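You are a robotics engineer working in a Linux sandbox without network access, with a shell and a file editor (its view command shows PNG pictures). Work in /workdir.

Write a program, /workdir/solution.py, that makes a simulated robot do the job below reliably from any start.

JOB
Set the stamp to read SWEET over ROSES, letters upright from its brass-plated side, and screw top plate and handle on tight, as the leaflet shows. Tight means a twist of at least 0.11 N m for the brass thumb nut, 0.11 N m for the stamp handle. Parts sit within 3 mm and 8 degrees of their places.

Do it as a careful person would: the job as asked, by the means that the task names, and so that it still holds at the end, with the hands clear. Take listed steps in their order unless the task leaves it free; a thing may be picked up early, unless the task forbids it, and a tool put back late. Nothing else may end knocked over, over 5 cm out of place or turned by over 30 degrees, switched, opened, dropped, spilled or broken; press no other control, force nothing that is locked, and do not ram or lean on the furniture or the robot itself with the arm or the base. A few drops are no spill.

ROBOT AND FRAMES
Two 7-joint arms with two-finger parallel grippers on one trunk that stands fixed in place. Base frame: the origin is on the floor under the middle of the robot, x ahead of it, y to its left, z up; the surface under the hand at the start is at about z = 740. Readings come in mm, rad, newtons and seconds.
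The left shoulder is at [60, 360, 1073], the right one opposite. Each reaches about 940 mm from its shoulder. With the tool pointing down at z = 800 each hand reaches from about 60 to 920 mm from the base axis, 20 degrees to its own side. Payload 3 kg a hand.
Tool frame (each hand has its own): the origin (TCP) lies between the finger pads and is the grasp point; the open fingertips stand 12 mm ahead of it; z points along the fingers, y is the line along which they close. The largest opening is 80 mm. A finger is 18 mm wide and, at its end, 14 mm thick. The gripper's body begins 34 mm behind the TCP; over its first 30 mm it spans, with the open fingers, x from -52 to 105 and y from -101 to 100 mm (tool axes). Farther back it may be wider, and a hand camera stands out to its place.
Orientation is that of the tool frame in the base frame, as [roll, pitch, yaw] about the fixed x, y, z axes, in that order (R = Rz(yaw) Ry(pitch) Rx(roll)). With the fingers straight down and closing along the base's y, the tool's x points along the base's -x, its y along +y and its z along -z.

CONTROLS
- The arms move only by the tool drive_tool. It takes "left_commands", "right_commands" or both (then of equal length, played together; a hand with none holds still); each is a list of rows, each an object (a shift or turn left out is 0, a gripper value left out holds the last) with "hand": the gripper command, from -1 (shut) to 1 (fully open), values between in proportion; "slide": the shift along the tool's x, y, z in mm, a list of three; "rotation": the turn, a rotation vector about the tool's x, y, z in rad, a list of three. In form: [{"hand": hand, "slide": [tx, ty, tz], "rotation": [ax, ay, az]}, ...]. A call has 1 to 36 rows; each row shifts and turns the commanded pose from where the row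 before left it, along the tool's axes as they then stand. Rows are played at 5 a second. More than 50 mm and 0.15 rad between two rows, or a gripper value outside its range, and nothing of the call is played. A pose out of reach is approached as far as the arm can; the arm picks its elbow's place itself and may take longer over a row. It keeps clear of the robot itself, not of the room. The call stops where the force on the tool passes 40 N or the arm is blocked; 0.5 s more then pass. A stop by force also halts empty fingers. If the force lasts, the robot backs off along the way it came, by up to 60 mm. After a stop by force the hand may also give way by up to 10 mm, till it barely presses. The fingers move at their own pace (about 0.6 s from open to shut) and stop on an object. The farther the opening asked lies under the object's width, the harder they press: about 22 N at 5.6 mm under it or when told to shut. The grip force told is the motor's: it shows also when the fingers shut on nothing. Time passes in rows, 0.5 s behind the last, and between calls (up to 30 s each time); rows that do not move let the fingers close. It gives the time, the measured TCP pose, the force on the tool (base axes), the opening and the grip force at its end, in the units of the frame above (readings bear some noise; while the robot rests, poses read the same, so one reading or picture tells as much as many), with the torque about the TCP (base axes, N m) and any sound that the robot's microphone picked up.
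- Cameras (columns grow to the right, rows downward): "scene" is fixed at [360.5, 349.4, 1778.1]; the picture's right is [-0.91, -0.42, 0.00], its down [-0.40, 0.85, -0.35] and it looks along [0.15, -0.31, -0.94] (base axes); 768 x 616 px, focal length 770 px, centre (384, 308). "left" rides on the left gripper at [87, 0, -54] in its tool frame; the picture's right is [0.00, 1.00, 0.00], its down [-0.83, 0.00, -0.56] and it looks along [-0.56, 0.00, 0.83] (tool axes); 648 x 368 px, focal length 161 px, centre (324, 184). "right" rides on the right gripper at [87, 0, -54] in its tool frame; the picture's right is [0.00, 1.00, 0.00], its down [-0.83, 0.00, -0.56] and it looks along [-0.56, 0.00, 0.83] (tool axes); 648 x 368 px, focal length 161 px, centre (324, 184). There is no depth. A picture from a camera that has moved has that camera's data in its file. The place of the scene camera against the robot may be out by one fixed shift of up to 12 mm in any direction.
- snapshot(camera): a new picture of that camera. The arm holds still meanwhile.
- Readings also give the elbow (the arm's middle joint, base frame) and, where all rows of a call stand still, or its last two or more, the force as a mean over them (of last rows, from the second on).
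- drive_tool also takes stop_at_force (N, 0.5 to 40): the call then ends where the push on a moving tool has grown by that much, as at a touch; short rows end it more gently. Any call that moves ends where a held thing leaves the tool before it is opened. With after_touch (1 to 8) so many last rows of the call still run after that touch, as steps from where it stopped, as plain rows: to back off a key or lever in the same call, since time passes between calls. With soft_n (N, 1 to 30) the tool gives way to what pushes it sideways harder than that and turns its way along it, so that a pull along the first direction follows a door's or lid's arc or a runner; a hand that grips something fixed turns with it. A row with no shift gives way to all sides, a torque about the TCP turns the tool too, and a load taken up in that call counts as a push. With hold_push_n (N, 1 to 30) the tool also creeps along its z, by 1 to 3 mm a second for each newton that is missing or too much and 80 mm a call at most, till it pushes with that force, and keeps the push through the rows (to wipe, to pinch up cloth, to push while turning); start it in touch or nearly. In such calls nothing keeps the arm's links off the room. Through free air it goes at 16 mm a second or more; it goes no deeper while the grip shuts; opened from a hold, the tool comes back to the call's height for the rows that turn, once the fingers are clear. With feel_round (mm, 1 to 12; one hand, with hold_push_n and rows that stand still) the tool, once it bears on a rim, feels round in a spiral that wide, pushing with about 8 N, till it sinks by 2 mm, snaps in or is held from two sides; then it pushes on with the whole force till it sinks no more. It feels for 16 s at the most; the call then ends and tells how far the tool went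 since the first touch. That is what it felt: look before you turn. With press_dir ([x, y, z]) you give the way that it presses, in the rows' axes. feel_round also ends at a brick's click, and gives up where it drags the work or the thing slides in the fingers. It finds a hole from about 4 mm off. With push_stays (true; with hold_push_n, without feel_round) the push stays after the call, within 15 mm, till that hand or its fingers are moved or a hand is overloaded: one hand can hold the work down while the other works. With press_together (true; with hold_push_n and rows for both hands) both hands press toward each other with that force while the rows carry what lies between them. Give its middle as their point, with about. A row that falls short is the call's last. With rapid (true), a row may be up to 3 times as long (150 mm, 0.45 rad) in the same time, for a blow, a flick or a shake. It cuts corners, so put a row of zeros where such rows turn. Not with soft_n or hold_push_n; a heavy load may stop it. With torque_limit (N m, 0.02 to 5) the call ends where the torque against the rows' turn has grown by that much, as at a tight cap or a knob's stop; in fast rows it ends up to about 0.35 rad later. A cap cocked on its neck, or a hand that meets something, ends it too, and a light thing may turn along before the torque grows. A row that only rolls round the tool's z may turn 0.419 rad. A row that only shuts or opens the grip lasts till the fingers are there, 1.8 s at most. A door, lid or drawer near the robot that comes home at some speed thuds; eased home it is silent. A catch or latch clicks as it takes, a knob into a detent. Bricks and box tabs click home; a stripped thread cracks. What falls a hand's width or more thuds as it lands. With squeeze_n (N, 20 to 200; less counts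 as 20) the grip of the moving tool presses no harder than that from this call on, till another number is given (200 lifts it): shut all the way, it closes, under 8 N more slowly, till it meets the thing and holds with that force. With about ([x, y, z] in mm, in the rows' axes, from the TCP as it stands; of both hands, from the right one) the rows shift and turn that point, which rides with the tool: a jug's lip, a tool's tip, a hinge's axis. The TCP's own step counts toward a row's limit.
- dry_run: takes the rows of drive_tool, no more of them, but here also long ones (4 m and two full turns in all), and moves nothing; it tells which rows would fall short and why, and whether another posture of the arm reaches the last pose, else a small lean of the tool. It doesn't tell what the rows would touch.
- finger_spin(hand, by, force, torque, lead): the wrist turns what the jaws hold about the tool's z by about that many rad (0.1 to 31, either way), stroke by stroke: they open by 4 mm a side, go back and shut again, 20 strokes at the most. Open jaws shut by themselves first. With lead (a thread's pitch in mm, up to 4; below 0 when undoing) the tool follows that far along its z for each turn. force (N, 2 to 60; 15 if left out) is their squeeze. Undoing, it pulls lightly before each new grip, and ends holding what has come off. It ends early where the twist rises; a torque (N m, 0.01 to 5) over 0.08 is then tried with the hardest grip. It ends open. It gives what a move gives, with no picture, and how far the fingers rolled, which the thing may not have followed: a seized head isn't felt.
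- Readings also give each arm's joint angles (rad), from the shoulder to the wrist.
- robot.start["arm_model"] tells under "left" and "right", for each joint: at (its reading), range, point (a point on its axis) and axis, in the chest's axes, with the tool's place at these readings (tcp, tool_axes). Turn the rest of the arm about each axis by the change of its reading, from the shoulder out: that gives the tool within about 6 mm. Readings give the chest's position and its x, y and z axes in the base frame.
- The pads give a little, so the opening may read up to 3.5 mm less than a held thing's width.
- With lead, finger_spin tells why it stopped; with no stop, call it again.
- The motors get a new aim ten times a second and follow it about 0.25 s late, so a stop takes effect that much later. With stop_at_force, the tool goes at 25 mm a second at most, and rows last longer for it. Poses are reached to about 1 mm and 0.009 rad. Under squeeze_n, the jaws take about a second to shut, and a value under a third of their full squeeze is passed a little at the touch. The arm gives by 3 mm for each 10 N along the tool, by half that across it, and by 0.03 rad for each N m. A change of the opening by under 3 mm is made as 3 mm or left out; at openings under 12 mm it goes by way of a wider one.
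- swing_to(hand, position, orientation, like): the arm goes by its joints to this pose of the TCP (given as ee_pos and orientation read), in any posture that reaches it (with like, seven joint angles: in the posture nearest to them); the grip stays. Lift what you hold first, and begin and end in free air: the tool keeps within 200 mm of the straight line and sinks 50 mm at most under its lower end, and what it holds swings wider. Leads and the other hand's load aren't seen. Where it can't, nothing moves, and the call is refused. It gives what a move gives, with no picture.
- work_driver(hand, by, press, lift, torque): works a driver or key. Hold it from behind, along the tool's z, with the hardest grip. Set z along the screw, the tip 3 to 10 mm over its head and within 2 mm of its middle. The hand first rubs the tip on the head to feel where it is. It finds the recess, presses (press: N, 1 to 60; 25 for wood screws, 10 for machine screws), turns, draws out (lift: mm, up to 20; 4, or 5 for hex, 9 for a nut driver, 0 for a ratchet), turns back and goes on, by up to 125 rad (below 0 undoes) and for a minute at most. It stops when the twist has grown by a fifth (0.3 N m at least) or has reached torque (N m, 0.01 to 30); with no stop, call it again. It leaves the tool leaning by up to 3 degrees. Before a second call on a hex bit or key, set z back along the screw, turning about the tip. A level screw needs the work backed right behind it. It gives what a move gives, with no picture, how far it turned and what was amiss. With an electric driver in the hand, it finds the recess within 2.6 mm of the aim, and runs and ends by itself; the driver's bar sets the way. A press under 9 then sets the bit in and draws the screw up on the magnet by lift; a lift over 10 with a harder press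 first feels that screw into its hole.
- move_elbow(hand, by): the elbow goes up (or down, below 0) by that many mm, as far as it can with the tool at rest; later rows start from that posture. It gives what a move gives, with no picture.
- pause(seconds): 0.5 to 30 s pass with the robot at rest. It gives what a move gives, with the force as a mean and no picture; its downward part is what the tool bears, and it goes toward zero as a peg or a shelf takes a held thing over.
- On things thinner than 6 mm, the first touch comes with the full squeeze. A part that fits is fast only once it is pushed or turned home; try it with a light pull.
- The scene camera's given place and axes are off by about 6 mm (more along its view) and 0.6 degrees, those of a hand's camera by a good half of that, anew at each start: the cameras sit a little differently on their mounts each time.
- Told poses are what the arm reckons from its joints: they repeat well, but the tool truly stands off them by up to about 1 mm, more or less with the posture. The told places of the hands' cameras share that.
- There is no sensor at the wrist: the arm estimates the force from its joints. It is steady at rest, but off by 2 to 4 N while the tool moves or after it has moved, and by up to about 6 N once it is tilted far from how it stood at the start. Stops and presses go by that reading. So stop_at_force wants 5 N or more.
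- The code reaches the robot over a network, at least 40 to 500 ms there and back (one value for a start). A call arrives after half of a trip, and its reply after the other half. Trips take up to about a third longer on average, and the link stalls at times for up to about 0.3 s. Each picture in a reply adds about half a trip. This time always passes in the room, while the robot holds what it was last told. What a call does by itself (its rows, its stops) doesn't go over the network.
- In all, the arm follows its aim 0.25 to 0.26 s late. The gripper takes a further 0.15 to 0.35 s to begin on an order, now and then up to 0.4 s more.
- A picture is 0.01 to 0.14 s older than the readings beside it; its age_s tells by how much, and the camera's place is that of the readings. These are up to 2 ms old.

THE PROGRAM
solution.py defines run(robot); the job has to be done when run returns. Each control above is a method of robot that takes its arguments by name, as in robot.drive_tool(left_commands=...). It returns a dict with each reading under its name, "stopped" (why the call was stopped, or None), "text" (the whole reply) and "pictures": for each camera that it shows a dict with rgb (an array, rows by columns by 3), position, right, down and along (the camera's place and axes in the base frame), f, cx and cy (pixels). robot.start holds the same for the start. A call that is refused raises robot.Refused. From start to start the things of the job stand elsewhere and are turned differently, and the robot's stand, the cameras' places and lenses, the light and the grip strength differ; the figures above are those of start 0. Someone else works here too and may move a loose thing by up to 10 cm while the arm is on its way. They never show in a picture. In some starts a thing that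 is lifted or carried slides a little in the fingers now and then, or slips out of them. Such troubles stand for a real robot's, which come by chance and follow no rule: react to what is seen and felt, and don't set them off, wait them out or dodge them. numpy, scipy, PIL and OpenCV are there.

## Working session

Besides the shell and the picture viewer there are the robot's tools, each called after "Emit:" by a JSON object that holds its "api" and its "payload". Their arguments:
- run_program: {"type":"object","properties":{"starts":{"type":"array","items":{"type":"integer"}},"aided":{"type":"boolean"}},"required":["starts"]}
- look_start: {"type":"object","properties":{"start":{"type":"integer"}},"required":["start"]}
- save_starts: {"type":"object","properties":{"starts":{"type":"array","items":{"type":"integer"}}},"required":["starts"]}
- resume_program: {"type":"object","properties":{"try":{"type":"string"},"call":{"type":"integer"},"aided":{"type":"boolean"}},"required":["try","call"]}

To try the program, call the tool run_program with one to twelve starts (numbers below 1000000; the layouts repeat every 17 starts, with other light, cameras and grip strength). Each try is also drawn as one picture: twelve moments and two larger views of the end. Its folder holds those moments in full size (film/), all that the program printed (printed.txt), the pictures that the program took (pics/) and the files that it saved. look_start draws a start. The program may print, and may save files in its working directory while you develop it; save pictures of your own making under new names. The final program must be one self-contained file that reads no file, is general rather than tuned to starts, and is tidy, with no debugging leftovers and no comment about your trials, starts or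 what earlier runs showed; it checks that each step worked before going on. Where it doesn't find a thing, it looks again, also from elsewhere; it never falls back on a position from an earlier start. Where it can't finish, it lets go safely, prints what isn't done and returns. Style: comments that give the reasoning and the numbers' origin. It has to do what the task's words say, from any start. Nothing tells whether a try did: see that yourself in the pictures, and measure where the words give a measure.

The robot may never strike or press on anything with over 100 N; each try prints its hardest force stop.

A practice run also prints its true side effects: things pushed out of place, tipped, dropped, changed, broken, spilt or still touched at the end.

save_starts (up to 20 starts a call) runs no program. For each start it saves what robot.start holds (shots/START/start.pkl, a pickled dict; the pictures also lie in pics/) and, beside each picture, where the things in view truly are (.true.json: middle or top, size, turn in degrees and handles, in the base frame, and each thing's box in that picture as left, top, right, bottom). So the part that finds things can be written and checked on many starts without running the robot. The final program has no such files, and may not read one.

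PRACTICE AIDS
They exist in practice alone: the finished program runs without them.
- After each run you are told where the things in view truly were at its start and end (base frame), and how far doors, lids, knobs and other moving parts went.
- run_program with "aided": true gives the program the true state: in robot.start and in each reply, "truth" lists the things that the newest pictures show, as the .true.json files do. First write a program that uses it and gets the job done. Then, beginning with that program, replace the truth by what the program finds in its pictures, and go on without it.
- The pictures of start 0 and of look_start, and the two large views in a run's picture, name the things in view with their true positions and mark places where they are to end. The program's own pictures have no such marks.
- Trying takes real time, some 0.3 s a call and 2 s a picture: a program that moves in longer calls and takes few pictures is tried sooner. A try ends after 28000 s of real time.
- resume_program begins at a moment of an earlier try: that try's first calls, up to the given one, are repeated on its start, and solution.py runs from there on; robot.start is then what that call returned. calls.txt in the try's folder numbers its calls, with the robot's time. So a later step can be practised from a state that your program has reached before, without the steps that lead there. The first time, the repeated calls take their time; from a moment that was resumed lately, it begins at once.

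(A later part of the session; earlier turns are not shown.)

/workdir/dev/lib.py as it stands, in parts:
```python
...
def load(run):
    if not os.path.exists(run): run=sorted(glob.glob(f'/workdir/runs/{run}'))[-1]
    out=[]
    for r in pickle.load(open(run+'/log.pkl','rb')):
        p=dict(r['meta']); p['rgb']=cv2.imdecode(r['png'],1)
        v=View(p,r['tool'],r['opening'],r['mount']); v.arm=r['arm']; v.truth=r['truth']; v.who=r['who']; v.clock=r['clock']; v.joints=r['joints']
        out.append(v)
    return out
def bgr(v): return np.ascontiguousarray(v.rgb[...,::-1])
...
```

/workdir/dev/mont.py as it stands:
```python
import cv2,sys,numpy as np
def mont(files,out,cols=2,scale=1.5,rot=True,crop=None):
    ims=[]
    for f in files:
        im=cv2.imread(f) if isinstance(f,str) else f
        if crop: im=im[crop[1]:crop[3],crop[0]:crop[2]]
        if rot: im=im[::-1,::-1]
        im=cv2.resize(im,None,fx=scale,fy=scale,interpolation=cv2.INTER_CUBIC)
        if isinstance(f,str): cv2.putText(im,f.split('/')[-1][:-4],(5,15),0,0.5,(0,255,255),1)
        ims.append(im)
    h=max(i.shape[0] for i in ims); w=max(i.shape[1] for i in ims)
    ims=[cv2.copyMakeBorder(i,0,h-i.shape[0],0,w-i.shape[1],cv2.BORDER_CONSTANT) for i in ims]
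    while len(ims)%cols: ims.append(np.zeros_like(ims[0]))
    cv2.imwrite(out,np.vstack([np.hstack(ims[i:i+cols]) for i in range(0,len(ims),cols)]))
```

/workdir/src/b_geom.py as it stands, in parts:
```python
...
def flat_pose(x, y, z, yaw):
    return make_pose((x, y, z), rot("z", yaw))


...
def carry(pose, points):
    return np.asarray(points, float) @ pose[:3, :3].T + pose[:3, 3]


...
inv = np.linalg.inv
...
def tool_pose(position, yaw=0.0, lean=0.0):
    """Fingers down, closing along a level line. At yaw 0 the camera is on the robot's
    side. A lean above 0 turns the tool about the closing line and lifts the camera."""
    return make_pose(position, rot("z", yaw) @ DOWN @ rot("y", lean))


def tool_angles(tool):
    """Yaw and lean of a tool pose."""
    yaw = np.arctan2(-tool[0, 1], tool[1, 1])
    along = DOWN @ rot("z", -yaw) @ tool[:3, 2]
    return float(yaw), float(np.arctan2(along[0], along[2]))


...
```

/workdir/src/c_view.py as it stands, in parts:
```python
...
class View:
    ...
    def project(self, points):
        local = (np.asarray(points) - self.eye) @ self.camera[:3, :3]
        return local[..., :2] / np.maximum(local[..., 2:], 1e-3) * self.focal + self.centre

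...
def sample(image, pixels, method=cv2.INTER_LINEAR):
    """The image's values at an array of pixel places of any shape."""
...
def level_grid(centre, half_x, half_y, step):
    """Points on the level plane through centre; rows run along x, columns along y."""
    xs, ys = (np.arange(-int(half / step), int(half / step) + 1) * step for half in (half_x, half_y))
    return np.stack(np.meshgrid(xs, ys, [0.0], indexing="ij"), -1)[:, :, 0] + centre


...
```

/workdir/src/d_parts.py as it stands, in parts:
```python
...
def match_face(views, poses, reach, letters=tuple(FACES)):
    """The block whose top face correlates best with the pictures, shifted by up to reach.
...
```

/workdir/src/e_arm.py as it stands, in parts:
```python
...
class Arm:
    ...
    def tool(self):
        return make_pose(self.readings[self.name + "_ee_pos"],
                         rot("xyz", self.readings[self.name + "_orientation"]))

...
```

```bash
cd /workdir && cut -c1-210 runs/015_start1/trace.txt | grep -v "survey\|picked" | head -90
```

```text
[ 46   60.9] ==  letter 1 of SWEET S
[ 46   60.9]   plan seat S [ 589. -111.  765.] tilt 0.0 left cost 1.0 [-1.82  0.  ] > [-0.  0.] [689. 134.] 37.0
[ 50   79.5]   recog #22 ('S', 0.88, array([0.59, 0.67, 0.  ])) dz -0.18 T:block [-0.52 -1.03 -0.32] tilt 0
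[ 56   90.1]   holder #23 [672.35  90.12] -1.3 [0.16 0.53] -1.0 dz 0.16
[ 56   90.1]   face aim 0.82 tool-frame shift [-0.7  0.3 -0. ] T:block [-0.04 -0.93 -0.39] tilt 1
[ 59   94.5]     peck [0. 0.] -> [ 0.28 -0.41 15.9 ] True [1.3, 0.1, 1.7]
[ 65  100.4]     peck [-0.15  0.3 ] -> [ 0.48 -0.11 15.9 ] True [0.5, 1.0, 0.5]
[ 71  107.0]     peck [-0.3  0.3] -> [-0.52 -0.21  8.1 ] False [1.2, 1.3, 4.2]
[ 74  109.6]   holder #24 [672.53  89.72] -1.6 [0.42 0.37] -1.7 dz 0.29
[ 74  109.6]   face verify 0.88 tool-frame shift [ 0.3 -0.1  0. ] T:block [-0.8   0.06 -0.32] tilt 0
[ 74  109.6] ==  letter 2 of SWEET W
[ 74  109.6]   plan seat None [823. 387. 756.] tilt 0.0 left cost 1.2 [1.24 0.  ] > [-1.57  0.  ] [690. 112.] 37.0
[ 77  114.0]   recog #25 ('W', 0.92, array([-0.79,  0.54,  0.  ])) dz 0.30 T:block [-0.33 -0.7  -0.32] tilt 0
[ 77  114.0]   plan seat W [822. 388. 756.] tilt 0.0 left cost 1.2 [1.22 0.  ] > [-0.  0.] [690. 112.] 37.0
[ 81  117.4]   recog #26 ('W', 0.9, array([ 0.5 , -0.11,  0.  ])) dz 0.34 T:block [-0.82 -0.59 -0.32] tilt 0
[ 87  127.7]   holder #27 [672.22  89.64] -1.3 [0.46 0.29] -2.6 dz 0.14
[ 87  127.7]   face aim 0.88 tool-frame shift [ 0.8  0.2 -0. ] T:block [-0.94 -0.94 -0.77] tilt 0
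[ 91  133.4]     peck [0. 0.] -> [-0.03  0.23  8.  ] False [0.8, -1.3, 3.6]
[ 94  136.1]   holder #28 [672.65  90.07] -1.3 [0.   0.43] -2.5 dz 0.05
[ 94  136.1]   face verify 0.92 tool-frame shift [ 0.2  0.2 -0. ] T:block [-0.54 -0.64 -0.32] tilt 0
[ 94  136.1] ==  letter 3 of SWEET E
[ 94  136.1]   plan seat E [584. 216. 765.] tilt 0.0 left cost 1.0 [-0.28  0.  ] > [-1.57  0.  ] [690.  90.] 37.0
[ 97  139.4]   recog #29 ('E', 0.91, array([-0.12, -0.07,  0.  ])) dz -0.35 T:block [-0.49 -0.56 -0.32] tilt 0
[103  149.7]   holder #30 [672.54  90.02] -0.9 [-0.03  0.36] -3.1 dz 0.10
[103  149.7]   face aim 0.82 tool-frame shift [-0.7 -0.3 -0. ] T:block [-0.03 -0.5  -0.31] tilt 1
[108  156.1]     peck [0. 0.] -> [-0.31  0.08  8.4 ] False [1.2, -1.2, 2.3]
[111  158.9]   holder #31 [672.47  90.05] -1.0 [-0.01  0.26] -3.1 dz 0.19
[111  158.9]   face verify 0.92 tool-frame shift [-0.3  0.2  0. ] T:block [-0.66  0.06 -0.32] tilt 0
[111  158.9] ==  letter 4 of SWEET E
[111  158.9]   plan seat E [ 641. -181.  765.] tilt 0.0 right cost 1.2 [0.37 0.  ] > [1.57 0.  ] [689.  68.] 37.0
[115  167.0]   recog #32 ('E', 0.93, array([0.5 , 0.11, 0.  ])) dz 0.04 T:block [-0.38 -0.47 -0.32] tilt 0
[121  176.6]   holder #33 [671.82  90.45] -1.1 [ 0.08 -0.1 ] -2.7 dz 0.24
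[121  176.6]   face aim 0.82 tool-frame shift [0.4 1.8 0. ] T:block [ 0.57  0.54 -1.46] tilt 0
[126  183.0]     peck [0. 0.] -> [ 0.59 -0.26  8.6 ] False [0.4, 0.1, 1.5]
[129  185.6]   holder #34 [671.81  90.39] -0.4 [ 0.05 -0.12] -2.5 dz 0.08
[129  185.6]   face verify 0.93 tool-frame shift [ 0.1  0.1 -0. ] T:block [ 0.31 -0.12 -0.32] tilt 0
[129  185.6] ==  letter 5 of SWEET T
[129  185.6]   plan seat T [495. 283. 765.] tilt 0.0 left cost 1.3 [-0.23  0.  ] > [3.14 0.  ] [689.  46.] 37.0
[133  194.9]   recog #35 ('T', 0.75, array([-0.84,  0.32,  0.  ])) dz -0.33 T:block [-0.55 -0.86 -0.32] tilt 0
[139  207.3]   holder #36 [672.98  90.99] -0.8 [ 0.38 -0.28] -2.5 dz 0.32
[139  207.3]   face aim 0.54 tool-frame shift [ 1.2 -0.7  0. ] T:block [-0.49 -1.11 -0.45] tilt 1
[144  213.1]     peck [0. 0.] -> [ 0.19 -0.36 15.9 ] True [0.7, -0.7, 2.5]
[149  218.7]     peck [-0.15  0.3 ] -> [-1.01  0.04  8.6 ] False [1.5, 0.7, 3.2]
[152  221.5]   holder #37 [672.97  90.59] -1.0 [ 0.87 -0.21] -2.5 dz 0.43
[152  221.5]   face verify 0.8 tool-frame shift [-0.7 -0.2  0. ] T:block [ 0.02 -0.51 -0.32] tilt 0
[152  221.5] ==  letter 1 of ROSES R
[152  221.5]   plan seat R [521. -17. 765.] tilt 0.0 left cost 1.0 [-1.66  0.  ] > [-0.  0.] [657. 134.] 37.0
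[155  225.8]   recog #38 ('R', 0.87, array([0.21, 1.09, 0.  ])) dz -0.73 T:block [-0.24 -1.3  -0.32] tilt 0
[161  236.0]   holder #39 [672.19  89.86] -1.4 [0.73 0.57] -3.0 dz 0.06
[161  236.0]   face aim 0.82 tool-frame shift [-2.4  0.4  0. ] T:block [-0.88 -0.61  0.51] tilt 0
[166  242.2]     peck [0. 0.] -> [ 0.22 -1.   15.9 ] True [-0.7, -1.3, 2.5]
[172  248.1]     peck [0. 0.] -> [ 0.22  0.   16.  ] True [0.6, -1.1, 3.8]
[176  252.5]     peck [-0.45  0.  ] -> [ 0.12 -0.3  15.7 ] True [-0.4, 0.9, 2.2]
[182  258.6]     peck [-0.6   0.15] -> [-0.08  0.1  15.6 ] True [-0.2, 0.6, 1.6]
[185  262.7]     peck [-0.75  0.  ] -> [-1.28  0.    8.8 ] False [0.3, 1.1, 1.1]
[188  265.5]   holder #40 [672.59  89.71] -1.7 [0.78 0.79] -3.3 dz 0.27
[188  265.5]   face verify 0.9 tool-frame shift [ 0.1 -0.2 -0. ] T:block [-0.5  -0.38 -0.32] tilt 0
[188  265.5] ==  letter 2 of ROSES O
[188  265.5]   plan seat O [687. -13. 765.] tilt 0.0 left cost 1.2 [-1.4  0. ] > [-0.  0.] [656. 113.] 37.0
[191  269.5]   recog #41 ('O', 0.88, array([0.4 , 0.83, 0.  ])) dz -0.34 T:block [-0.5  -1.04 -0.32] tilt 0
[197  279.8]   holder #42 [672.41  89.77] -2.0 [1.   0.88] -3.1 dz 0.09
[197  279.8]   face aim 0.85 tool-frame shift [-2.1  0.8  0. ] T:block [-0.93 -0.72  0.19] tilt 0
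[202  286.2]     peck [0. 0.] -> [-0.9  -0.63 12.4 ] True [-2.7, 0.5, 0.7]
[208  292.6]     peck [0. 0.] -> [-0.7  -0.23 13.4 ] True [0.1, -1.0, 1.5]
[213  297.6]     peck [0.15 0.  ] -> [ 0.5  -0.03 15.7 ] True [0.9, -0.4, 1.4]
[219  303.6]     peck [-0.15  0.3 ] -> [ 0.3   0.67 15.7 ] True [1.0, -0.3, 1.8]
[225  310.2]     peck [-0.15  0.  ] -> [-0.9  -0.33  8.8 ] False [-0.9, 0.2, 3.0]
[228  313.0]   holder #43 [672.57  89.88] -1.6 [1.01 0.72] -2.7 dz 0.31
[228  313.0]   face verify 0.91 tool-frame shift [ 0.3  0.2 -0. ] T:block [-0.37 -0.88 -0.32] tilt 0
[228  313.0] ==  letter 3 of ROSES S
[228  313.0]   plan seat S [640. 451. 756.] tilt 0.0 left cost 1.0 [-1.85  0.  ] > [-1.58  0.  ] [657.  91.] 37.0
[231  317.8]   recog #44 ('S', 0.9, array([-0.17,  0.15,  0.  ])) dz -0.39 T:block [-0.6  -0.7  -0.32] tilt 0
[239  329.7]   holder #45 [672.25  89.95] -2.6 [0.94 0.7 ] -2.8 dz 0.16
[239  329.7]   face aim 0.73 tool-frame shift [-1.2 -0.6  0. ] T:block [ 0.23 -0.24 -0.27] tilt 1
[244  336.3]     peck [0. 0.] -> [-0.19 -0.01  7.5 ] False [1.5, -0.2, 2.0]
[247  338.9]   holder #46 [672.53  90.12] -1.5 [0.94 0.81] -2.9 dz 0.54
[247  338.9]   face verify 0.89 tool-frame shift [-0.7 -0.7 -0. ] T:block [-0.77 -0.31 -0.32] tilt 0
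[247  338.9] ==  letter 4 of ROSES E
[247  338.9]   plan seat E [745.  -9. 765.] tilt 0.0 left cost 1.3 [0.23 0.  ] > [-1.58  0.  ] [656.  69.] 37.0
[250  343.6]   recog #47 ('E', 0.88, array([0.54, 0.67, 0.  ])) dz 0.22 T:block [-0.87 -0.61 -0.32] tilt 0
[256  354.3]   holder #48 [672.25  90.39] -2.1 [1.06 0.63] -2.5 dz 0.09
[256  354.3]   face aim 0.72 tool-frame shift [ 1.3  0.4 -0. ] T:block [-0.07 -0.4  -0.51] tilt 1
[259  358.5]     peck [0. 0.] -> [-0.61 -0.36 15.8 ] True [1.5, 0.0, 1.5]
[263  362.7]     peck [0.15 0.  ] -> [ 0.49  0.14 15.6 ] True [0.7, 0.9, 1.6]
[267  367.1]     peck [-0.15  0.15] -> [-0.01 -0.26 15.9 ] True [1.8, 0.7, 1.2]
[273  373.0]     peck [-0.3   0.45] -> [ 0.39  0.34 15.7 ] True [1.4, -0.4, 1.0]
[279  378.9]     peck [-0.45  0.45] -> [-0.41  0.64 16.  ] True [1.8, -0.4, 2.8]
[285  385.6]     peck [ 0.45 -0.75] -> [ 0.29 -1.26  8.1 ] False [0.2, 0.7, 2.3]
[288  388.4]   holder #49 [672.78  93.15] -1.2 [1.06 0.63] -2.5 dz -0.85
[288  388.4]   face verify 0.9 tool-frame shift [-2.1   0.01  0.  ] T:block [-0.75 -0.74 -0.32] tilt 0
```

```bash
cd /workdir && for s in 4 7; do grep -c peck runs/015_start$s/trace.txt; grep "face aim" runs/015_start$s/trace.txt | cut -c24-60 | tr '\n' ' '; echo; sed -n '/top plate/,$p' runs/015_start$s/trace.txt | cut -c1-200 | grep -v "survey"; done
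```

```text
29
 0.82 tool-frame shift [-0.7 -0.1 -0.  0.87 tool-frame shift [ 0.19 -0.3  -  0.8 tool-frame shift [ 1.8 -0.5  0.   0.85 tool-frame shift [-1.1 -0.5  0.  0.71 tool-frame shift [-2.1 -1.1 -0.  0.85 tool-frame shift [-0.3 -0.5  0.  0.78 tool-frame shift [-0.3 -0.6  0.  0.73 tool-frame shift [-0.8 -1.6  0.  0.63 tool-frame shift [ 0.5  0.2 -0.  0.73 tool-frame shift [-2.1 -1.2  0. 
[294  426.4] ==  the top plate 
[294  426.4]   plan seat None [546. -61. 763.] tilt 0.0 right cost 1.0 [1.58 0.  ] > [1.57 0.  ] [672. -59.] 76.0
[297  431.1]   recog #52 (None, 0.75, array([0.05, 0.74, 0.  ])) dz -0.05 T:plate [0.58 0.58 0.55] tilt 0
[300  437.3]   picked w 57.4 miss [-0.71 -0.13 -0.56]
[303  440.4] !!! MISHAP in measure_holder the board is not where it was
[307  447.7]     touch in put_down [ 0.68 -0.52  7.75] [1.3, -0.2, -1.0]
[353  514.2] ==  the top plate 
[353  514.2]   plan seat None [548. -62. 763.] tilt 0.0 right cost 1.0 [1.56 0.  ] > [1.57 0.  ] [672. -58.] 76.0
[356  524.5]   recog #74 (None, 0.72, array([-0.47,  0.55,  0.  ])) dz 0.04 T:plate [0.6  0.18 1.47] tilt 0
[360  531.3]   picked w 57.4 miss [ 0.08 -0.2  -0.23]
[363  534.5]   holder #75 [671.48 -59.85] 5.2 [0.65 1.51] 0.1 dz -0.01
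[368  542.3]     peck [0. 0.] -> [-0.42  0.06  0.3 ] True [2.0, -2.1, 1.1]
[371  544.9]   holder #76 [671.76 -59.36] 2.9 [0.65 1.51] 0.1 dz 0.43
[371  544.9] ==  the left thumb nut 
[371  544.9]   plan seat None [771. 295. 746.] tilt 0.0 left cost 1.0 [-1.05  0.  ] > [-1.04  0.  ] [672.   9.] 36.0
[375  553.7]   recog #77 (None, np.float32(0.82), array([-0.56, -1.81,  0.  ])) dz -0.17 T:b nut [0.33 1.87 1.47] tilt 0
[379  560.7]   picked w 16.6 miss [-0.36  0.1  -0.44]
[382  565.4]   holder #78 [671.32 -61.34] 1.0 [0.65 1.51] 0.1 dz 0.04
[386  571.1]     peck [0. 0.] -> [ 0.29 -0.39  4.8 ] True [1.3, 0.1, 2.8]
[387  589.8]      * finger_spin left None ['fingers rolled: 6.004', 'strokes: 3'] [671.1, 7.6, 805.8] 27.8
[389  650.9]      * finger_spin left None ['fingers rolled: 16.057', 'strokes: 6'] [671.9, 5.8, 801.6] 27.8
[391  720.3]      * finger_spin left None ['fingers rolled: 12.566', 'strokes: 5'] [671.9, 3.8, 803.6] 71.0
[393  765.2]      * finger_spin left the twist at the wrist rose to the torque asked for ['fingers rolled: 4.835', 'strokes: 5'] [671.8, 5.5, 802.4] 27.4
[395  766.5]   holder #79 [671.25 -62.51] -0.8 [0.65 1.51] 0.1 dz 0.24
[395  766.5]   outline verify 0.4 [0.   0.   1.75] T:b nut [ 0.06  1.   -0.28] tilt 0
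[395  766.5] ==  the right thumb nut 
[395  766.5]   plan seat None [734.  84. 755.] tilt 0.0 left cost 2.0 [-0.  0.] > [-1.57  0.  ] [ 672. -128.] 36.0
[398  771.7]   recog #80 (None, np.float32(0.71), array([ 1.19, -1.38,  0.  ])) dz 0.21 T:b nut [-1.42  1.47  1.47] tilt 0
[401  777.7]   picked w 16.6 miss [-0.01 -0.37 -0.63]
[404  782.5]   holder #81 [671.23 -61.63] -4.3 [0.65 1.51] 0.1 dz 0.02
[409  788.9]     peck [0. 0.] -> [ 0.2  -0.39  5.  ] True [-0.1, -3.0, 1.9]
[410  816.4]      * finger_spin left None ['fingers rolled: 6.004', 'strokes: 4'] [671.1, -127.6, 805.8] 26.6
[412  881.1]      * finger_spin left None ['fingers rolled: 18.675', 'strokes: 7'] [671.5, -129.1, 801.7] 27.8
[414  916.2]      * finger_spin left the twist at the wrist rose to the torque asked for ['fingers rolled: 3.526', 'strokes: 4'] [671.2, -127.8, 801.5] 27.4
[416  917.6]   holder #82 [671.23 -61.52] -0.8 [0.65 1.51] 0.1 dz -0.23
[416  917.6]   outline verify 0.5 [0.   0.   4.25] T:b nut [ 0.16  0.01 -1.78] tilt 0
[416  917.6] !!! MISHAP in verify the right thumb nut is not seated
[459  975.5] ==  the right thumb nut 
[459  975.5] !!! MISHAP in choose its part was not found
28
 0.73 tool-frame shift [-2.6 -0.2 -0.  0.77 tool-frame shift [-2.3  0.1  0.  0.73 tool-frame shift [-0.9 -0.1 -0.  0.87 tool-frame shift [-2.3 -0.1 -0.  0.64 tool-frame shift [-1.29  1.3  -  0.81 tool-frame shift [-3.3  0.8 -0.  0.79 tool-frame shift [-0.8  0.3  0.  0.81 tool-frame shift [-3.3  0.1 -0.  0.7 tool-frame shift [-4.2  0.4 -0.   0.79 tool-frame shift [-1.75 -0.   - 
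[314  452.2] ==  the top plate 
[314  452.2]   plan seat None [597.  -9. 762.] tilt 0.0 right cost 1.2 [1.57 0.  ] > [1.57 0.  ] [736.  -9.] 76.0
[317  455.7]   recog #57 None dz -1.40 T:plate [9.88 0.16 1.53] tilt 0
[317  455.7] !!! MISHAP in confirm the top plate is not where it was
[362  515.0] ==  the top plate 
[362  515.0]   plan seat None [608.  -9. 763.] tilt 0.0 right cost 1.2 [1.57 0.  ] > [1.58 0.  ] [736.  -8.] 76.0
[365  523.7]   recog #78 (None, 0.64, array([-0.16,  0.5 ,  0.  ])) dz -1.00 T:plate [-0.75 -0.67  0.56] tilt 0
[370  531.3]   picked w 57.1 miss [ 0.74 -0.14  0.16]
[373  534.2]   holder #79 [735.02  -7.73] 3.8 [ 0.51 -0.95] -2.1 dz -0.57
[378  541.6]     peck [0. 0.] -> [ 0.66  0.74 -0.5 ] True [1.6, -2.2, -0.3]
[381  544.3]   holder #80 [734.87  -7.69] 5.7 [ 0.51 -0.95] -2.1 dz -0.84
[381  544.3] ==  the left thumb nut 
[381  544.3]   plan seat None [688. 319. 746.] tilt 0.0 left cost 1.1 [-1.57  0.  ] > [-1.04  0.  ] [735.  58.] 36.0
[385  553.1]   recog #81 (None, np.float32(0.84), array([ 0.  , -1.62,  0.  ])) dz -0.46 T:b nut [-0.87  1.77  0.56] tilt 0
[390  560.6]   picked w 17.1 miss [0.43 1.27 0.26]
[393  564.3]   holder #82 [734.58  -8.65] 6.4 [ 0.51 -0.95] -2.1 dz -0.06
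[398  570.8]     peck [0. 0.] -> [0.38 0.36 4.3 ] True [-1.7, -1.4, -0.8]
[399  598.3]      * finger_spin left None ['fingers rolled: 6.004', 'strokes: 4'] [733.9, 58.8, 806.1] 28.4
[401  662.0]      * finger_spin left None ['fingers rolled: 18.326', 'strokes: 7'] [734.6, 59.4, 802.5] 28.1
[403  738.6]      * finger_spin left the twist at the wrist rose to the torque asked for ['fingers rolled: 15.062', 'strokes: 8'] [734.1, 59.8, 802.6] 27.5
[405  739.9]   holder #83 [734.68  -8.6 ] 6.9 [ 0.51 -0.95] -2.1 dz -0.01
[405  739.9]   outline verify 0.41 [ 0.    0.   -0.75] T:b nut [-0.87  1.55  1.31] tilt 0
[405  739.9] ==  the right thumb nut 
[405  739.9]   plan seat None [589. 214. 755.] tilt 0.0 right cost 1.5 [1.57 0.  ] > [1.05 0.  ] [736. -77.] 36.0
[409  751.2]   recog #84 (None, np.float32(0.61), array([0.81, 0.81, 0.  ])) dz -0.44 T:b nut [-0.75  0.08  0.56] tilt 0
[411  756.3]      * drive_tool right None ['ELBOW [321.1, -162.9, 1083.0]'] [590.0, 214.1, 762.4] 36.0
[412  757.1]      * drive_tool right None ['ELBOW [318.7, -162.1, 1080.1]'] [589.1, 215.1, 762.6] 36.0
[413  758.0]      * drive_tool right None ['ELBOW [319.8, -163.1, 1081.9]'] [590.8, 214.2, 762.7] 36.0
[414  759.3]      * drive_tool right None ['ELBOW [320.0, -161.9, 1082.1]'] [590.0, 214.9, 762.9] 16.8
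[414  759.3]   picked w 16.8 miss [-0.02  0.25  0.26]
[417  763.2]   holder #85 [734.46  -6.95] 7.9 [ 0.51 -0.95] -2.1 dz -0.33
[422  769.0]     peck [0. 0.] -> [-0.06 -0.09  5.4 ] True [0.5, -2.0, -1.0]
[423  796.5]      * finger_spin right None ['fingers rolled: 6.004', 'strokes: 4'] [735.0, -75.8, 808.4] 28.1
[425  859.7]      * finger_spin right None ['fingers rolled: 18.675', 'strokes: 7'] [734.4, -75.3, 801.8] 27.8
[427  922.3]      * finger_spin right None ['fingers rolled: 15.708', 'strokes: 6'] [733.3, -75.7, 801.2] 27.8
[429  980.3]      * finger_spin right the twist at the wrist rose to the torque asked for ['fingers rolled: 5.376', 'strokes: 6'] [733.8, -74.7, 802.8] 27.5
[431  981.6]   holder #86 [734.61  -7.68] 7.9 [ 0.51 -0.95] -2.1 dz 0.35
[431  981.6]   outline verify 0.28 [0.  0.  0.5] T:b nut [-1.51  0.62  0.06] tilt 0
[431  981.6] !!! MISHAP in verify the right thumb nut is not seated
[475 1041.7] ==  the right thumb nut 
[475 1041.7] !!! MISHAP in choose its part was not found
```

```bash
cd /workdir && sed -n '1,/top plate/p' runs/015_start7/trace.txt | grep "peck\|holder #\|==\|face aim\|\*" | cut -c1-110 | sed 's/tool-frame shift//' | head -90; grep -h "picked" runs/015_start7/trace.txt | cut -c14-70 | head -10; head -2 runs/015_start7/trace.txt | grep -o "\[array.*"
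```

```text
[ 46   57.2] ==  letter 1 of SWEET S
[ 58   90.9]   holder #23 [722.66  -9.85] 1.2 [-0.01  0.16] -0.1 dz -0.38
[ 58   90.9]   face aim 0.73  [-2.6 -0.2 -0. ] T:block [-0.08  1.92  2.02] tilt 1
[ 63   97.1]     peck [0. 0.] -> [ 0.19  0.09 11.9 ] True [0.9, -0.8, -1.9]
[ 69  103.5]     peck [-0.45  0.  ] -> [ 0.09 -0.11  8.6 ] False [0.4, -2.2, -0.2]
[ 72  106.3]   holder #24 [722.27 -10.13] 1.0 [ 0.15 -0.05] -1.0 dz -0.46
[ 72  106.3] ==  letter 2 of SWEET W
[ 83  124.1]   holder #26 [722.34 -10.24] 0.5 [ 0.17 -0.04] -2.1 dz -0.21
[ 83  124.1]   face aim 0.77  [-2.3  0.1  0. ] T:block [-0.55  0.65  2.05] tilt 0
[ 88  130.5]     peck [0. 0.] -> [-0.35 -0.11 12.8 ] True [0.1, -1.6, -0.8]
[ 94  136.9]     peck [0.3 0. ] -> [0.55 0.39 9.3 ] False [0.5, -0.9, 0.8]
[ 97  139.2]   holder #27 [722.24 -10.04] 1.0 [ 0.66 -0.39] -1.9 dz -0.18
[ 97  139.2] ==  letter 3 of SWEET E
[108  160.5]   holder #29 [723.28  -9.  ] -2.7 [ 0.37 -0.62] -1.8 dz -0.98
[108  160.5]   face aim 0.73  [-0.9 -0.1 -0. ] T:block [-0.58 -2.44  2.71] tilt 0
[113  166.7]     peck [0. 0.] -> [0.25 0.12 9.2 ] False [0.5, 0.5, -0.7]
[116  169.4]   holder #30 [723.01  -8.69] -2.3 [ 0.49 -0.81] -1.2 dz -1.11
[116  169.4] ==  letter 4 of SWEET E
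[126  187.4]   holder #32 [723.09  -8.85] -2.4 [ 0.52 -0.95] -1.3 dz -1.68
[126  187.4]   face aim 0.87  [-2.3 -0.1 -0. ] T:block [-0.65 -2.01  2.11] tilt 1
[129  191.9]     peck [0. 0.] -> [ 0.28 -0.03  9.6 ] False [2.6, -1.7, 0.0]
[132  194.4]   holder #33 [723.05  -8.76] -2.2 [ 0.57 -0.84] -0.7 dz -1.43
[132  194.4] ==  letter 5 of SWEET T
[144  216.4]   holder #35 [722.12  -9.69] 1.8 [ 0.66 -1.12] -0.2 dz -0.14
[144  216.4]   face aim 0.64  [-1.29  1.3  -0.16] T:block [1.22 0.51 1.97] tilt 1
[145  218.0]      * drive_tool left None ['ELBOW [371.9, 264.0, 1090.1]'] [739.4, -55.3, 805.2] 18.0
[146  218.9]      * drive_tool left None ['ELBOW [372.0, 265.9, 1092.0]'] [739.1, -55.5, 805.4] 18.0
[147  219.8]      * drive_tool left None ['ELBOW [372.0, 263.9, 1090.0]'] [740.0, -54.2, 804.9] 18.0
[148  220.6]      * drive_tool left None ['ELBOW [372.0, 266.1, 1092.2]'] [739.5, -55.0, 805.7] 18.0
[149  222.7]      * drive_tool left None ['ELBOW [371.9, 265.1, 1087.1]'] [739.5, -54.7, 796.2] 18.0
[149  222.7]     peck [0. 0.] -> [-0.06  0.09  9.3 ] False [1.3, -1.2, 2.3]
[150  224.0]      * drive_tool left None ['ELBOW [372.0, 266.0, 1087.0]'] [739.6, -53.9, 795.9] 31.0
[152  225.4]   holder #36 [722.35  -9.74] 2.2 [ 0.82 -1.19] 0.2 dz -0.34
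[152  225.4] ==  letter 1 of ROSES R
[162  244.7]   holder #38 [723.04  -6.79] -0.3 [ 0.48 -2.47] -0.0 dz -1.31
[162  244.7]   face aim 0.81  [-3.3  0.8 -0. ] T:block [-1.03 -3.23  3.24] tilt 1
[167  251.0]     peck [0. 0.] -> [ 0.17 -0.37  8.3 ] False [2.7, -2.2, -0.8]
[170  253.5]   holder #39 [724.62  -9.09] -4.7 [ 1.   -2.02] 0.1 dz -1.83
[170  253.5] ==  letter 2 of ROSES O
[185  283.6]   holder #42 [724.43  -9.68] -1.3 [ 1.01 -1.83] -0.1 dz -0.40
[185  283.6]   face aim 0.79  [-0.8  0.3  0. ] T:block [-0.21  1.58  2.23] tilt 1
[188  288.0]     peck [0. 0.] -> [-0.47  0.46  8.6 ] False [0.0, -1.4, 0.3]
[191  290.6]   holder #43 [726.52 -10.17] -3.1 [ 0.91 -1.2 ] -1.0 dz -0.20
[191  290.6] ==  letter 3 of ROSES S
[210  325.9]   holder #47 [727.93  -8.79] -4.9 [ 0.7  -0.89] -1.6 dz -1.96
[210  325.9]   face aim 0.81  [-3.3  0.1 -0. ] T:block [-0.96 -3.63  3.58] tilt 1
[215  332.1]     peck [0. 0.] -> [ 0.08  0.27 10.  ] False [-0.5, -2.9, 0.3]
[218  334.6]   holder #48 [731.65  -7.81] -0.6 [ 0.73 -0.83] -1.5 dz -2.29
[218  334.6] ==  letter 4 of ROSES E
[231  351.3]   holder #51 [731.71  -6.55] -1.8 [ 0.74 -1.52] -0.7 dz -1.73
[231  351.3]   face aim 0.7  [-4.2  0.4 -0. ] T:block [-4.93 -0.73  3.64] tilt 1
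[233  355.2]     peck [0. 0.] -> [-0.5  -0.27 11.4 ] True [0.5, -3.0, -2.3]
[237  360.1]     peck [0.3 0. ] -> [-0.5  -0.27 11.6 ] True [1.4, -3.4, -1.2]
[240  364.1]     peck [0.3 0. ] -> [-0.7  -0.27 11.5 ] True [2.6, -3.3, 0.2]
[245  370.2]     peck [0.3 0. ] -> [-0.5  -0.47 11.4 ] True [1.4, -2.7, -0.1]
[251  376.6]     peck [0.3 0. ] -> [-0.1  -0.17 13.1 ] True [0.9, -1.3, -0.1]
[257  382.4]     peck [0.15 0.45] -> [ 0.6   0.93 15.  ] True [0.4, -1.6, -0.7]
[263  388.9]     peck [-0.15  0.45] -> [-0.6  -0.37 11.9 ] True [2.2, -3.2, 0.8]
[266  392.8]     peck [-0.15  0.45] -> [-0.2   0.23 12.7 ] True [0.7, -1.9, -0.2]
[269  396.1]     peck [0.6 0. ] -> [ 0.9   0.53 15.3 ] True [0.5, -3.2, 0.5]
[272  400.0]     peck [ 0.6 -0.3] -> [-0.5  -0.37 12.  ] True [1.6, -3.2, -0.9]
[275  403.2]     peck [ 0.6 -0.3] -> [ 0.7  -0.07 15.2 ] True [1.6, -2.6, 0.4]
[278  407.4]     peck [ 0.3 -0.9] -> [-0.5  -0.47 11.3 ] True [2.4, -2.1, -0.4]
[284  414.0]     peck [ 0.3 -0.9] -> [-0.4  -1.07 11.4 ] True [1.4, -4.0, -1.3]
[289  419.8]     peck [-0.3  0.9] -> [-1.2   0.63 10.9 ] True [1.8, -1.9, -1.0]
[292  422.3]   holder #52 [731.74  -6.44] -1.4 [ 0.6  -1.18] -1.5 dz -1.77
[292  422.3] ==  letter 5 of ROSES S
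[306  443.4]   holder #55 [731.52  -7.57] 0.1 [ 0.51 -0.95] -2.1 dz -1.57
[306  443.4]   face aim 0.79  [-1.75 -0.   -0.43] T:block [-0.32 -1.75  2.59] tilt 1
[311  449.7]     peck [0. 0.] -> [0.35 0.02 8.4 ] False [1.2, -1.7, -0.4]
[314  452.2]   holder #56 [735.3   -7.67] 3.7 [ 0.51 -0.95] -2.1 dz -1.46
[314  452.2] ==  the top plate 
  picked w 18.0 miss [-0.38  0.16 -0.57]
  picked w 18.0 miss [-0.73  0.35  0.62]
  picked w 18.0 miss [ 0.38  0.33 -0.17]
  picked w 18.0 miss [-0.21 -0.08  0.03]
  picked w 18.0 miss [-0.42  0.26 -0.12]
  picked w 18.0 miss [-0.07 -0.08  0.03]
  picked w 18.0 miss [-0.12 -0.62 -0.47]
  picked w 18.0 miss [-0.19  0.16  0.23]
  picked w 18.0 miss [-0.89  0.55 -0.58]
  picked w 18.0 miss [ 0.15 -0.29  0.38]
[array([ 0.76, -0.68,  9.3 ]), array([-0.16,  3.41, -6.28])]
```

```bash
cd /workdir && export OMP_NUM_THREADS=1 OPENBLAS_NUM_THREADS=1; grep -h "picked\|face aim" runs/015_start1/trace.txt | cut -c14-64 | paste - - ; python3 - <<'E'
exec(open('dev/lib.py').read())
V=load('015_start1')
mont([bgr(V[i]) for i in (23,27,30,33,36,39,42,45,48)],'viz/a.png',cols=3,scale=6,crop=(284,170,364,260))
E
```

```text
  picked w 18.1 miss [ 0.3   0.24 -0.42]	  face aim 0.82 tool-frame shift [-0.7  0.3 -0. ] T
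  picked w 18.1 miss [ 0.16  0.13 -0.52]	  face aim 0.88 tool-frame shift [ 0.8  0.2 -0. ] T
  picked w 18.1 miss [-0.6  -0.28 -0.82]	  face aim 0.82 tool-frame shift [-0.7 -0.3 -0. ] T
  picked w 18.1 miss [ 0.28  0.17 -1.02]	  face aim 0.82 tool-frame shift [0.4 1.8 0. ] T:bl
  picked w 18.1 miss [-0.29 -0.19 -0.33]	  face aim 0.54 tool-frame shift [ 1.2 -0.7  0. ] T
  picked w 18.1 miss [ 0.07 -0.36  0.17]	  face aim 0.82 tool-frame shift [-2.4  0.4  0. ] T
  picked w 18.1 miss [-0.13  0.38 -0.42]	  face aim 0.85 tool-frame shift [-2.1  0.8  0. ] T
  picked w 18.1 miss [-0.07  0.54  0.08]	  face aim 0.73 tool-frame shift [-1.2 -0.6  0. ] T
  picked w 18.1 miss [-0.36 -0.07  0.18]	  face aim 0.72 tool-frame shift [ 1.3  0.4 -0. ] T
```

View /workdir/viz/a.png

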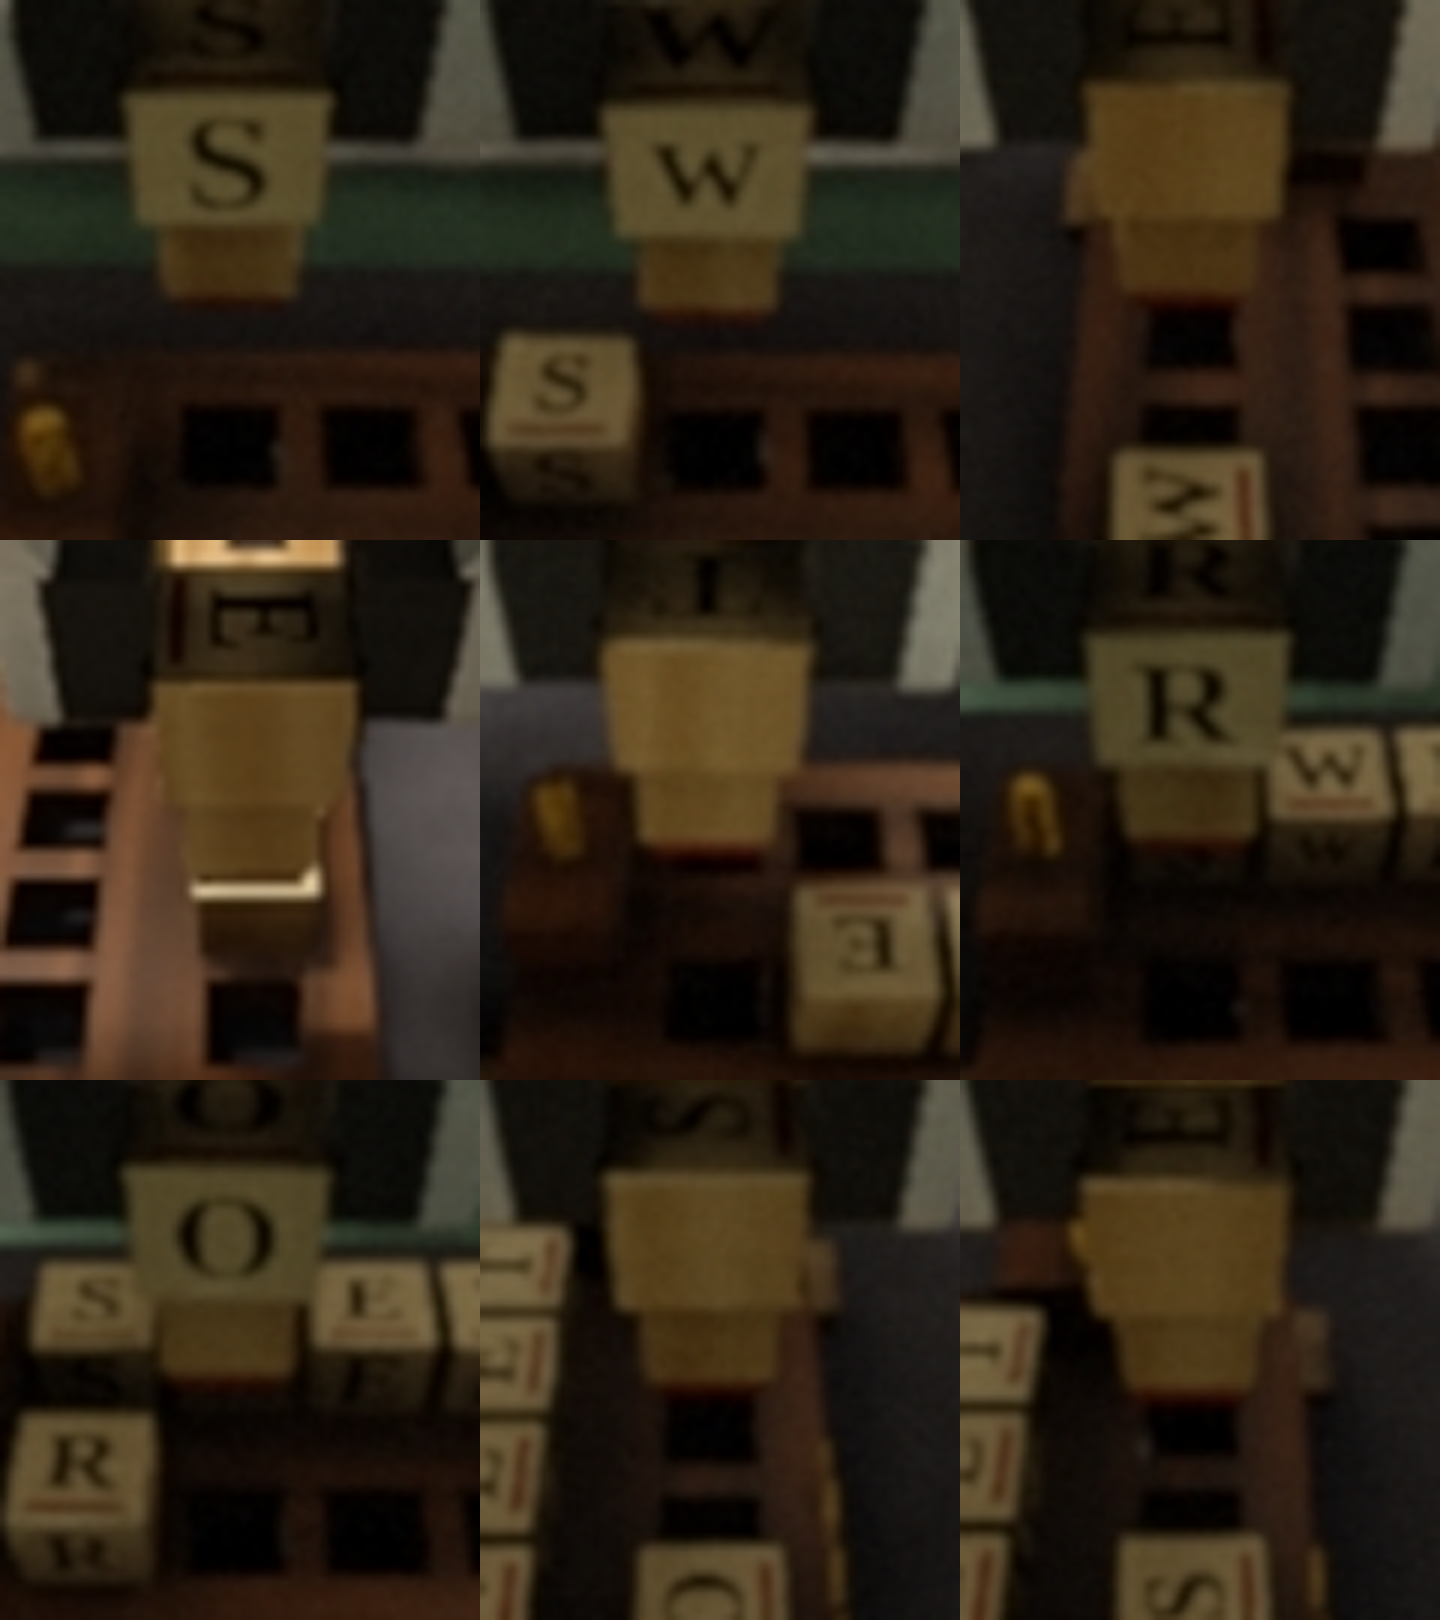

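```bash
cd /workdir && export OMP_NUM_THREADS=1 OPENBLAS_NUM_THREADS=1; cat > dev/t7.py <<'E'
exec(open('dev/lib.py').read())
V=load('015_start1'); ims=[]
for i,l,turn in zip((23,27,30,33,36,39,42,48),'SWEETROE',[0]*9):
    v=V[i]; yaw=tool_angles(v.tool)[0]; q=np.round(yaw/(np.pi/2))*np.pi/2
    nom=v.tool@inv(tool_pose((0,0,36.5),q))@flat_pose(0,0,0,-np.pi/2)
    seen=match_face([v],[nom],6,l)
    print(l,round(seen.score,2),v.tool[:3,:3].T@(seen.pose-nom)[:3,3])
    grid=level_grid((0,0,32),14,14,.125)
    p=sample(v.rgb,v.project(carry(nom,grid)),cv2.INTER_CUBIC).astype(float); p=np.clip(p*200/np.percentile(p[60:160,60:160],95),0,255).astype(np.uint8)[...,::-1].copy()
    d=(inv(nom)@seen.pose)[:2,3]; c=(112+d[::-1]*8).astype(int)
    cv2.rectangle(p,c-76,c+76,(255,255,0),1); cv2.rectangle(p,(36,36),(188,188),(0,0,255),1)
    ims.append(p)
mont(ims,'viz/a.png',cols=4,scale=1.5,rot=False)
E
python3 dev/t7.py
```

```text
S 0.82 [-0.9  0.2 -0. ]
W 0.89 [0.3 0.2 0. ]
E 0.83 [-2.6 -0.3 -0. ]
E 0.84 [-0.7  1.9 -0. ]
T 0.55 [ 0.3 -0.7 -0. ]
R 0.82 [-2.1  0.4  0. ]
O 0.86 [-2.8  0.8  0. ]
E 0.73 [1.3 0.5 0. ]
```

View /workdir/viz/a.png

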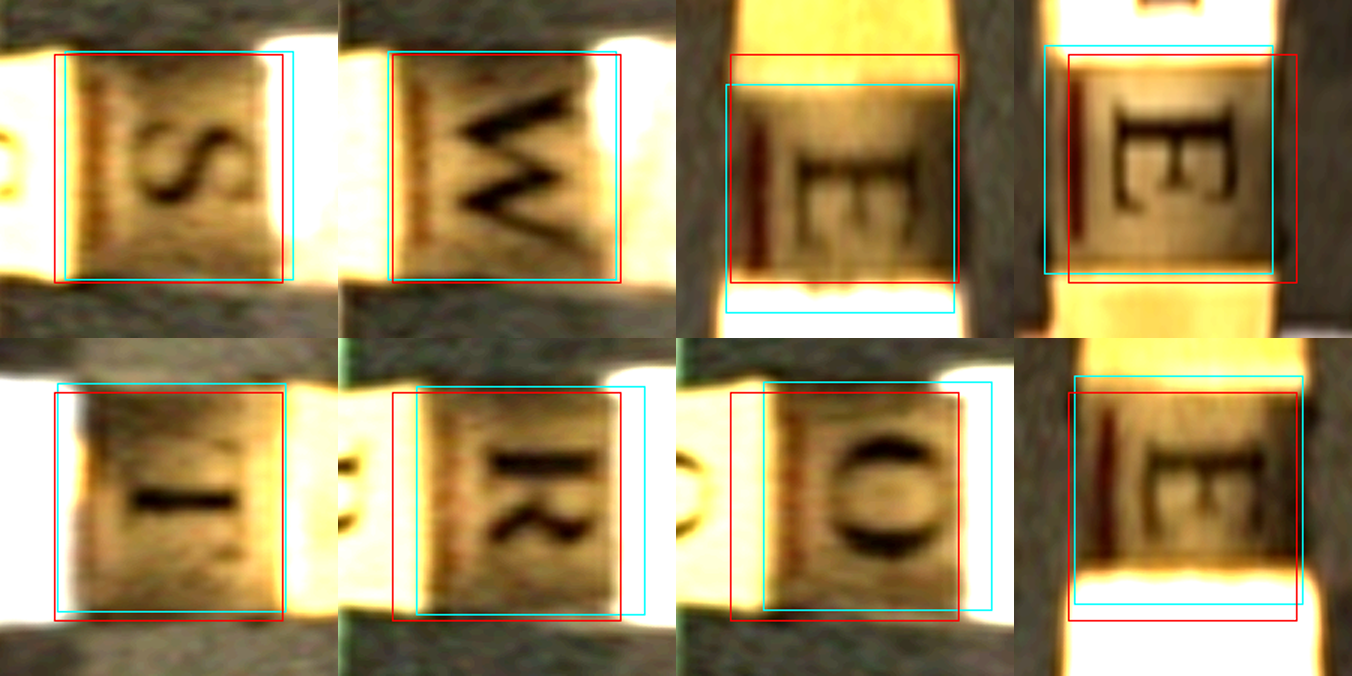

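```bash
cd /workdir && cut -c1-150 runs/009_start0/printed.txt | grep -v holder; sed -n '386,394p;409,415p' runs/015_start4/calls.txt | cut -c1-200
```

```text
  truth nut [673.0, -27.0, 796.0] 139.0 0 [789.0, 803.0]
0.16 the twist at the wrist rose to the torque asked for 2.147 4 411.9 []
  truth nut [671.0, -27.0, 796.0] 135.0 0 [789.0, 803.0]
0.22 None 3.002 3 432.4 []
  truth nut [671.0, -26.0, 796.0] 135.0 0 [789.0, 803.0]
0.3 None 3.002 3 452.9 []
  truth nut [671.0, -27.0, 796.0] 134.0 0 [789.0, 803.0]
0.4 None 3.002 3 472.6 []
  truth nut [671.0, -27.0, 796.0] 133.0 0 [789.0, 803.0]
0.6 None 3.002 3 491.8 []
  truth nut [671.0, -27.0, 796.0] 133.0 0 [789.0, 803.0]
1.0 None 3.002 3 511.0 []
  truth nut [671.0, -27.0, 796.0] 132.0 0 [789.0, 803.0]
  truth handle [672.0, 40.0, 810.0] 168.0 0 [789.0, 831.0]
0.16 the twist at the wrist rose to the torque asked for 0.035 2 530.0 []
  truth handle [672.0, 40.0, 810.0] 167.0 0 [789.0, 831.0]
0.22 the twist at the wrist rose to the torque asked for 0.035 2 543.4 []
  truth handle [672.0, 40.0, 810.0] 167.0 0 [789.0, 831.0]
0.3 the twist at the wrist rose to the torque asked for 0.524 2 558.6 []
  truth handle [672.0, 40.0, 810.0] 167.0 0 [789.0, 831.0]
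0.4 None 3.002 2 579.6 []
  truth handle [672.0, 39.0, 810.0] 166.0 0 [789.0, 831.0]
0.6 None 3.002 2 600.6 []
  truth handle [672.0, 40.0, 810.0] 166.0 0 [789.0, 831.0]
1.0 None 3.002 2 619.5 []
  truth handle [672.0, 40.0, 810.0] 166.0 0 [789.0, 831.0]
386 571.1 s drive_tool
387 589.8 s finger_spin
388 590.7 s drive_tool
389 650.9 s finger_spin
390 651.8 s drive_tool
391 720.3 s finger_spin
392 721.2 s drive_tool
393 765.2 s finger_spin
394 766.5 s drive_tool
409 788.9 s drive_tool
410 816.4 s finger_spin
411 817.3 s drive_tool
412 881.1 s finger_spin
413 882.0 s drive_tool
414 916.2 s finger_spin
415 917.6 s drive_tool
```

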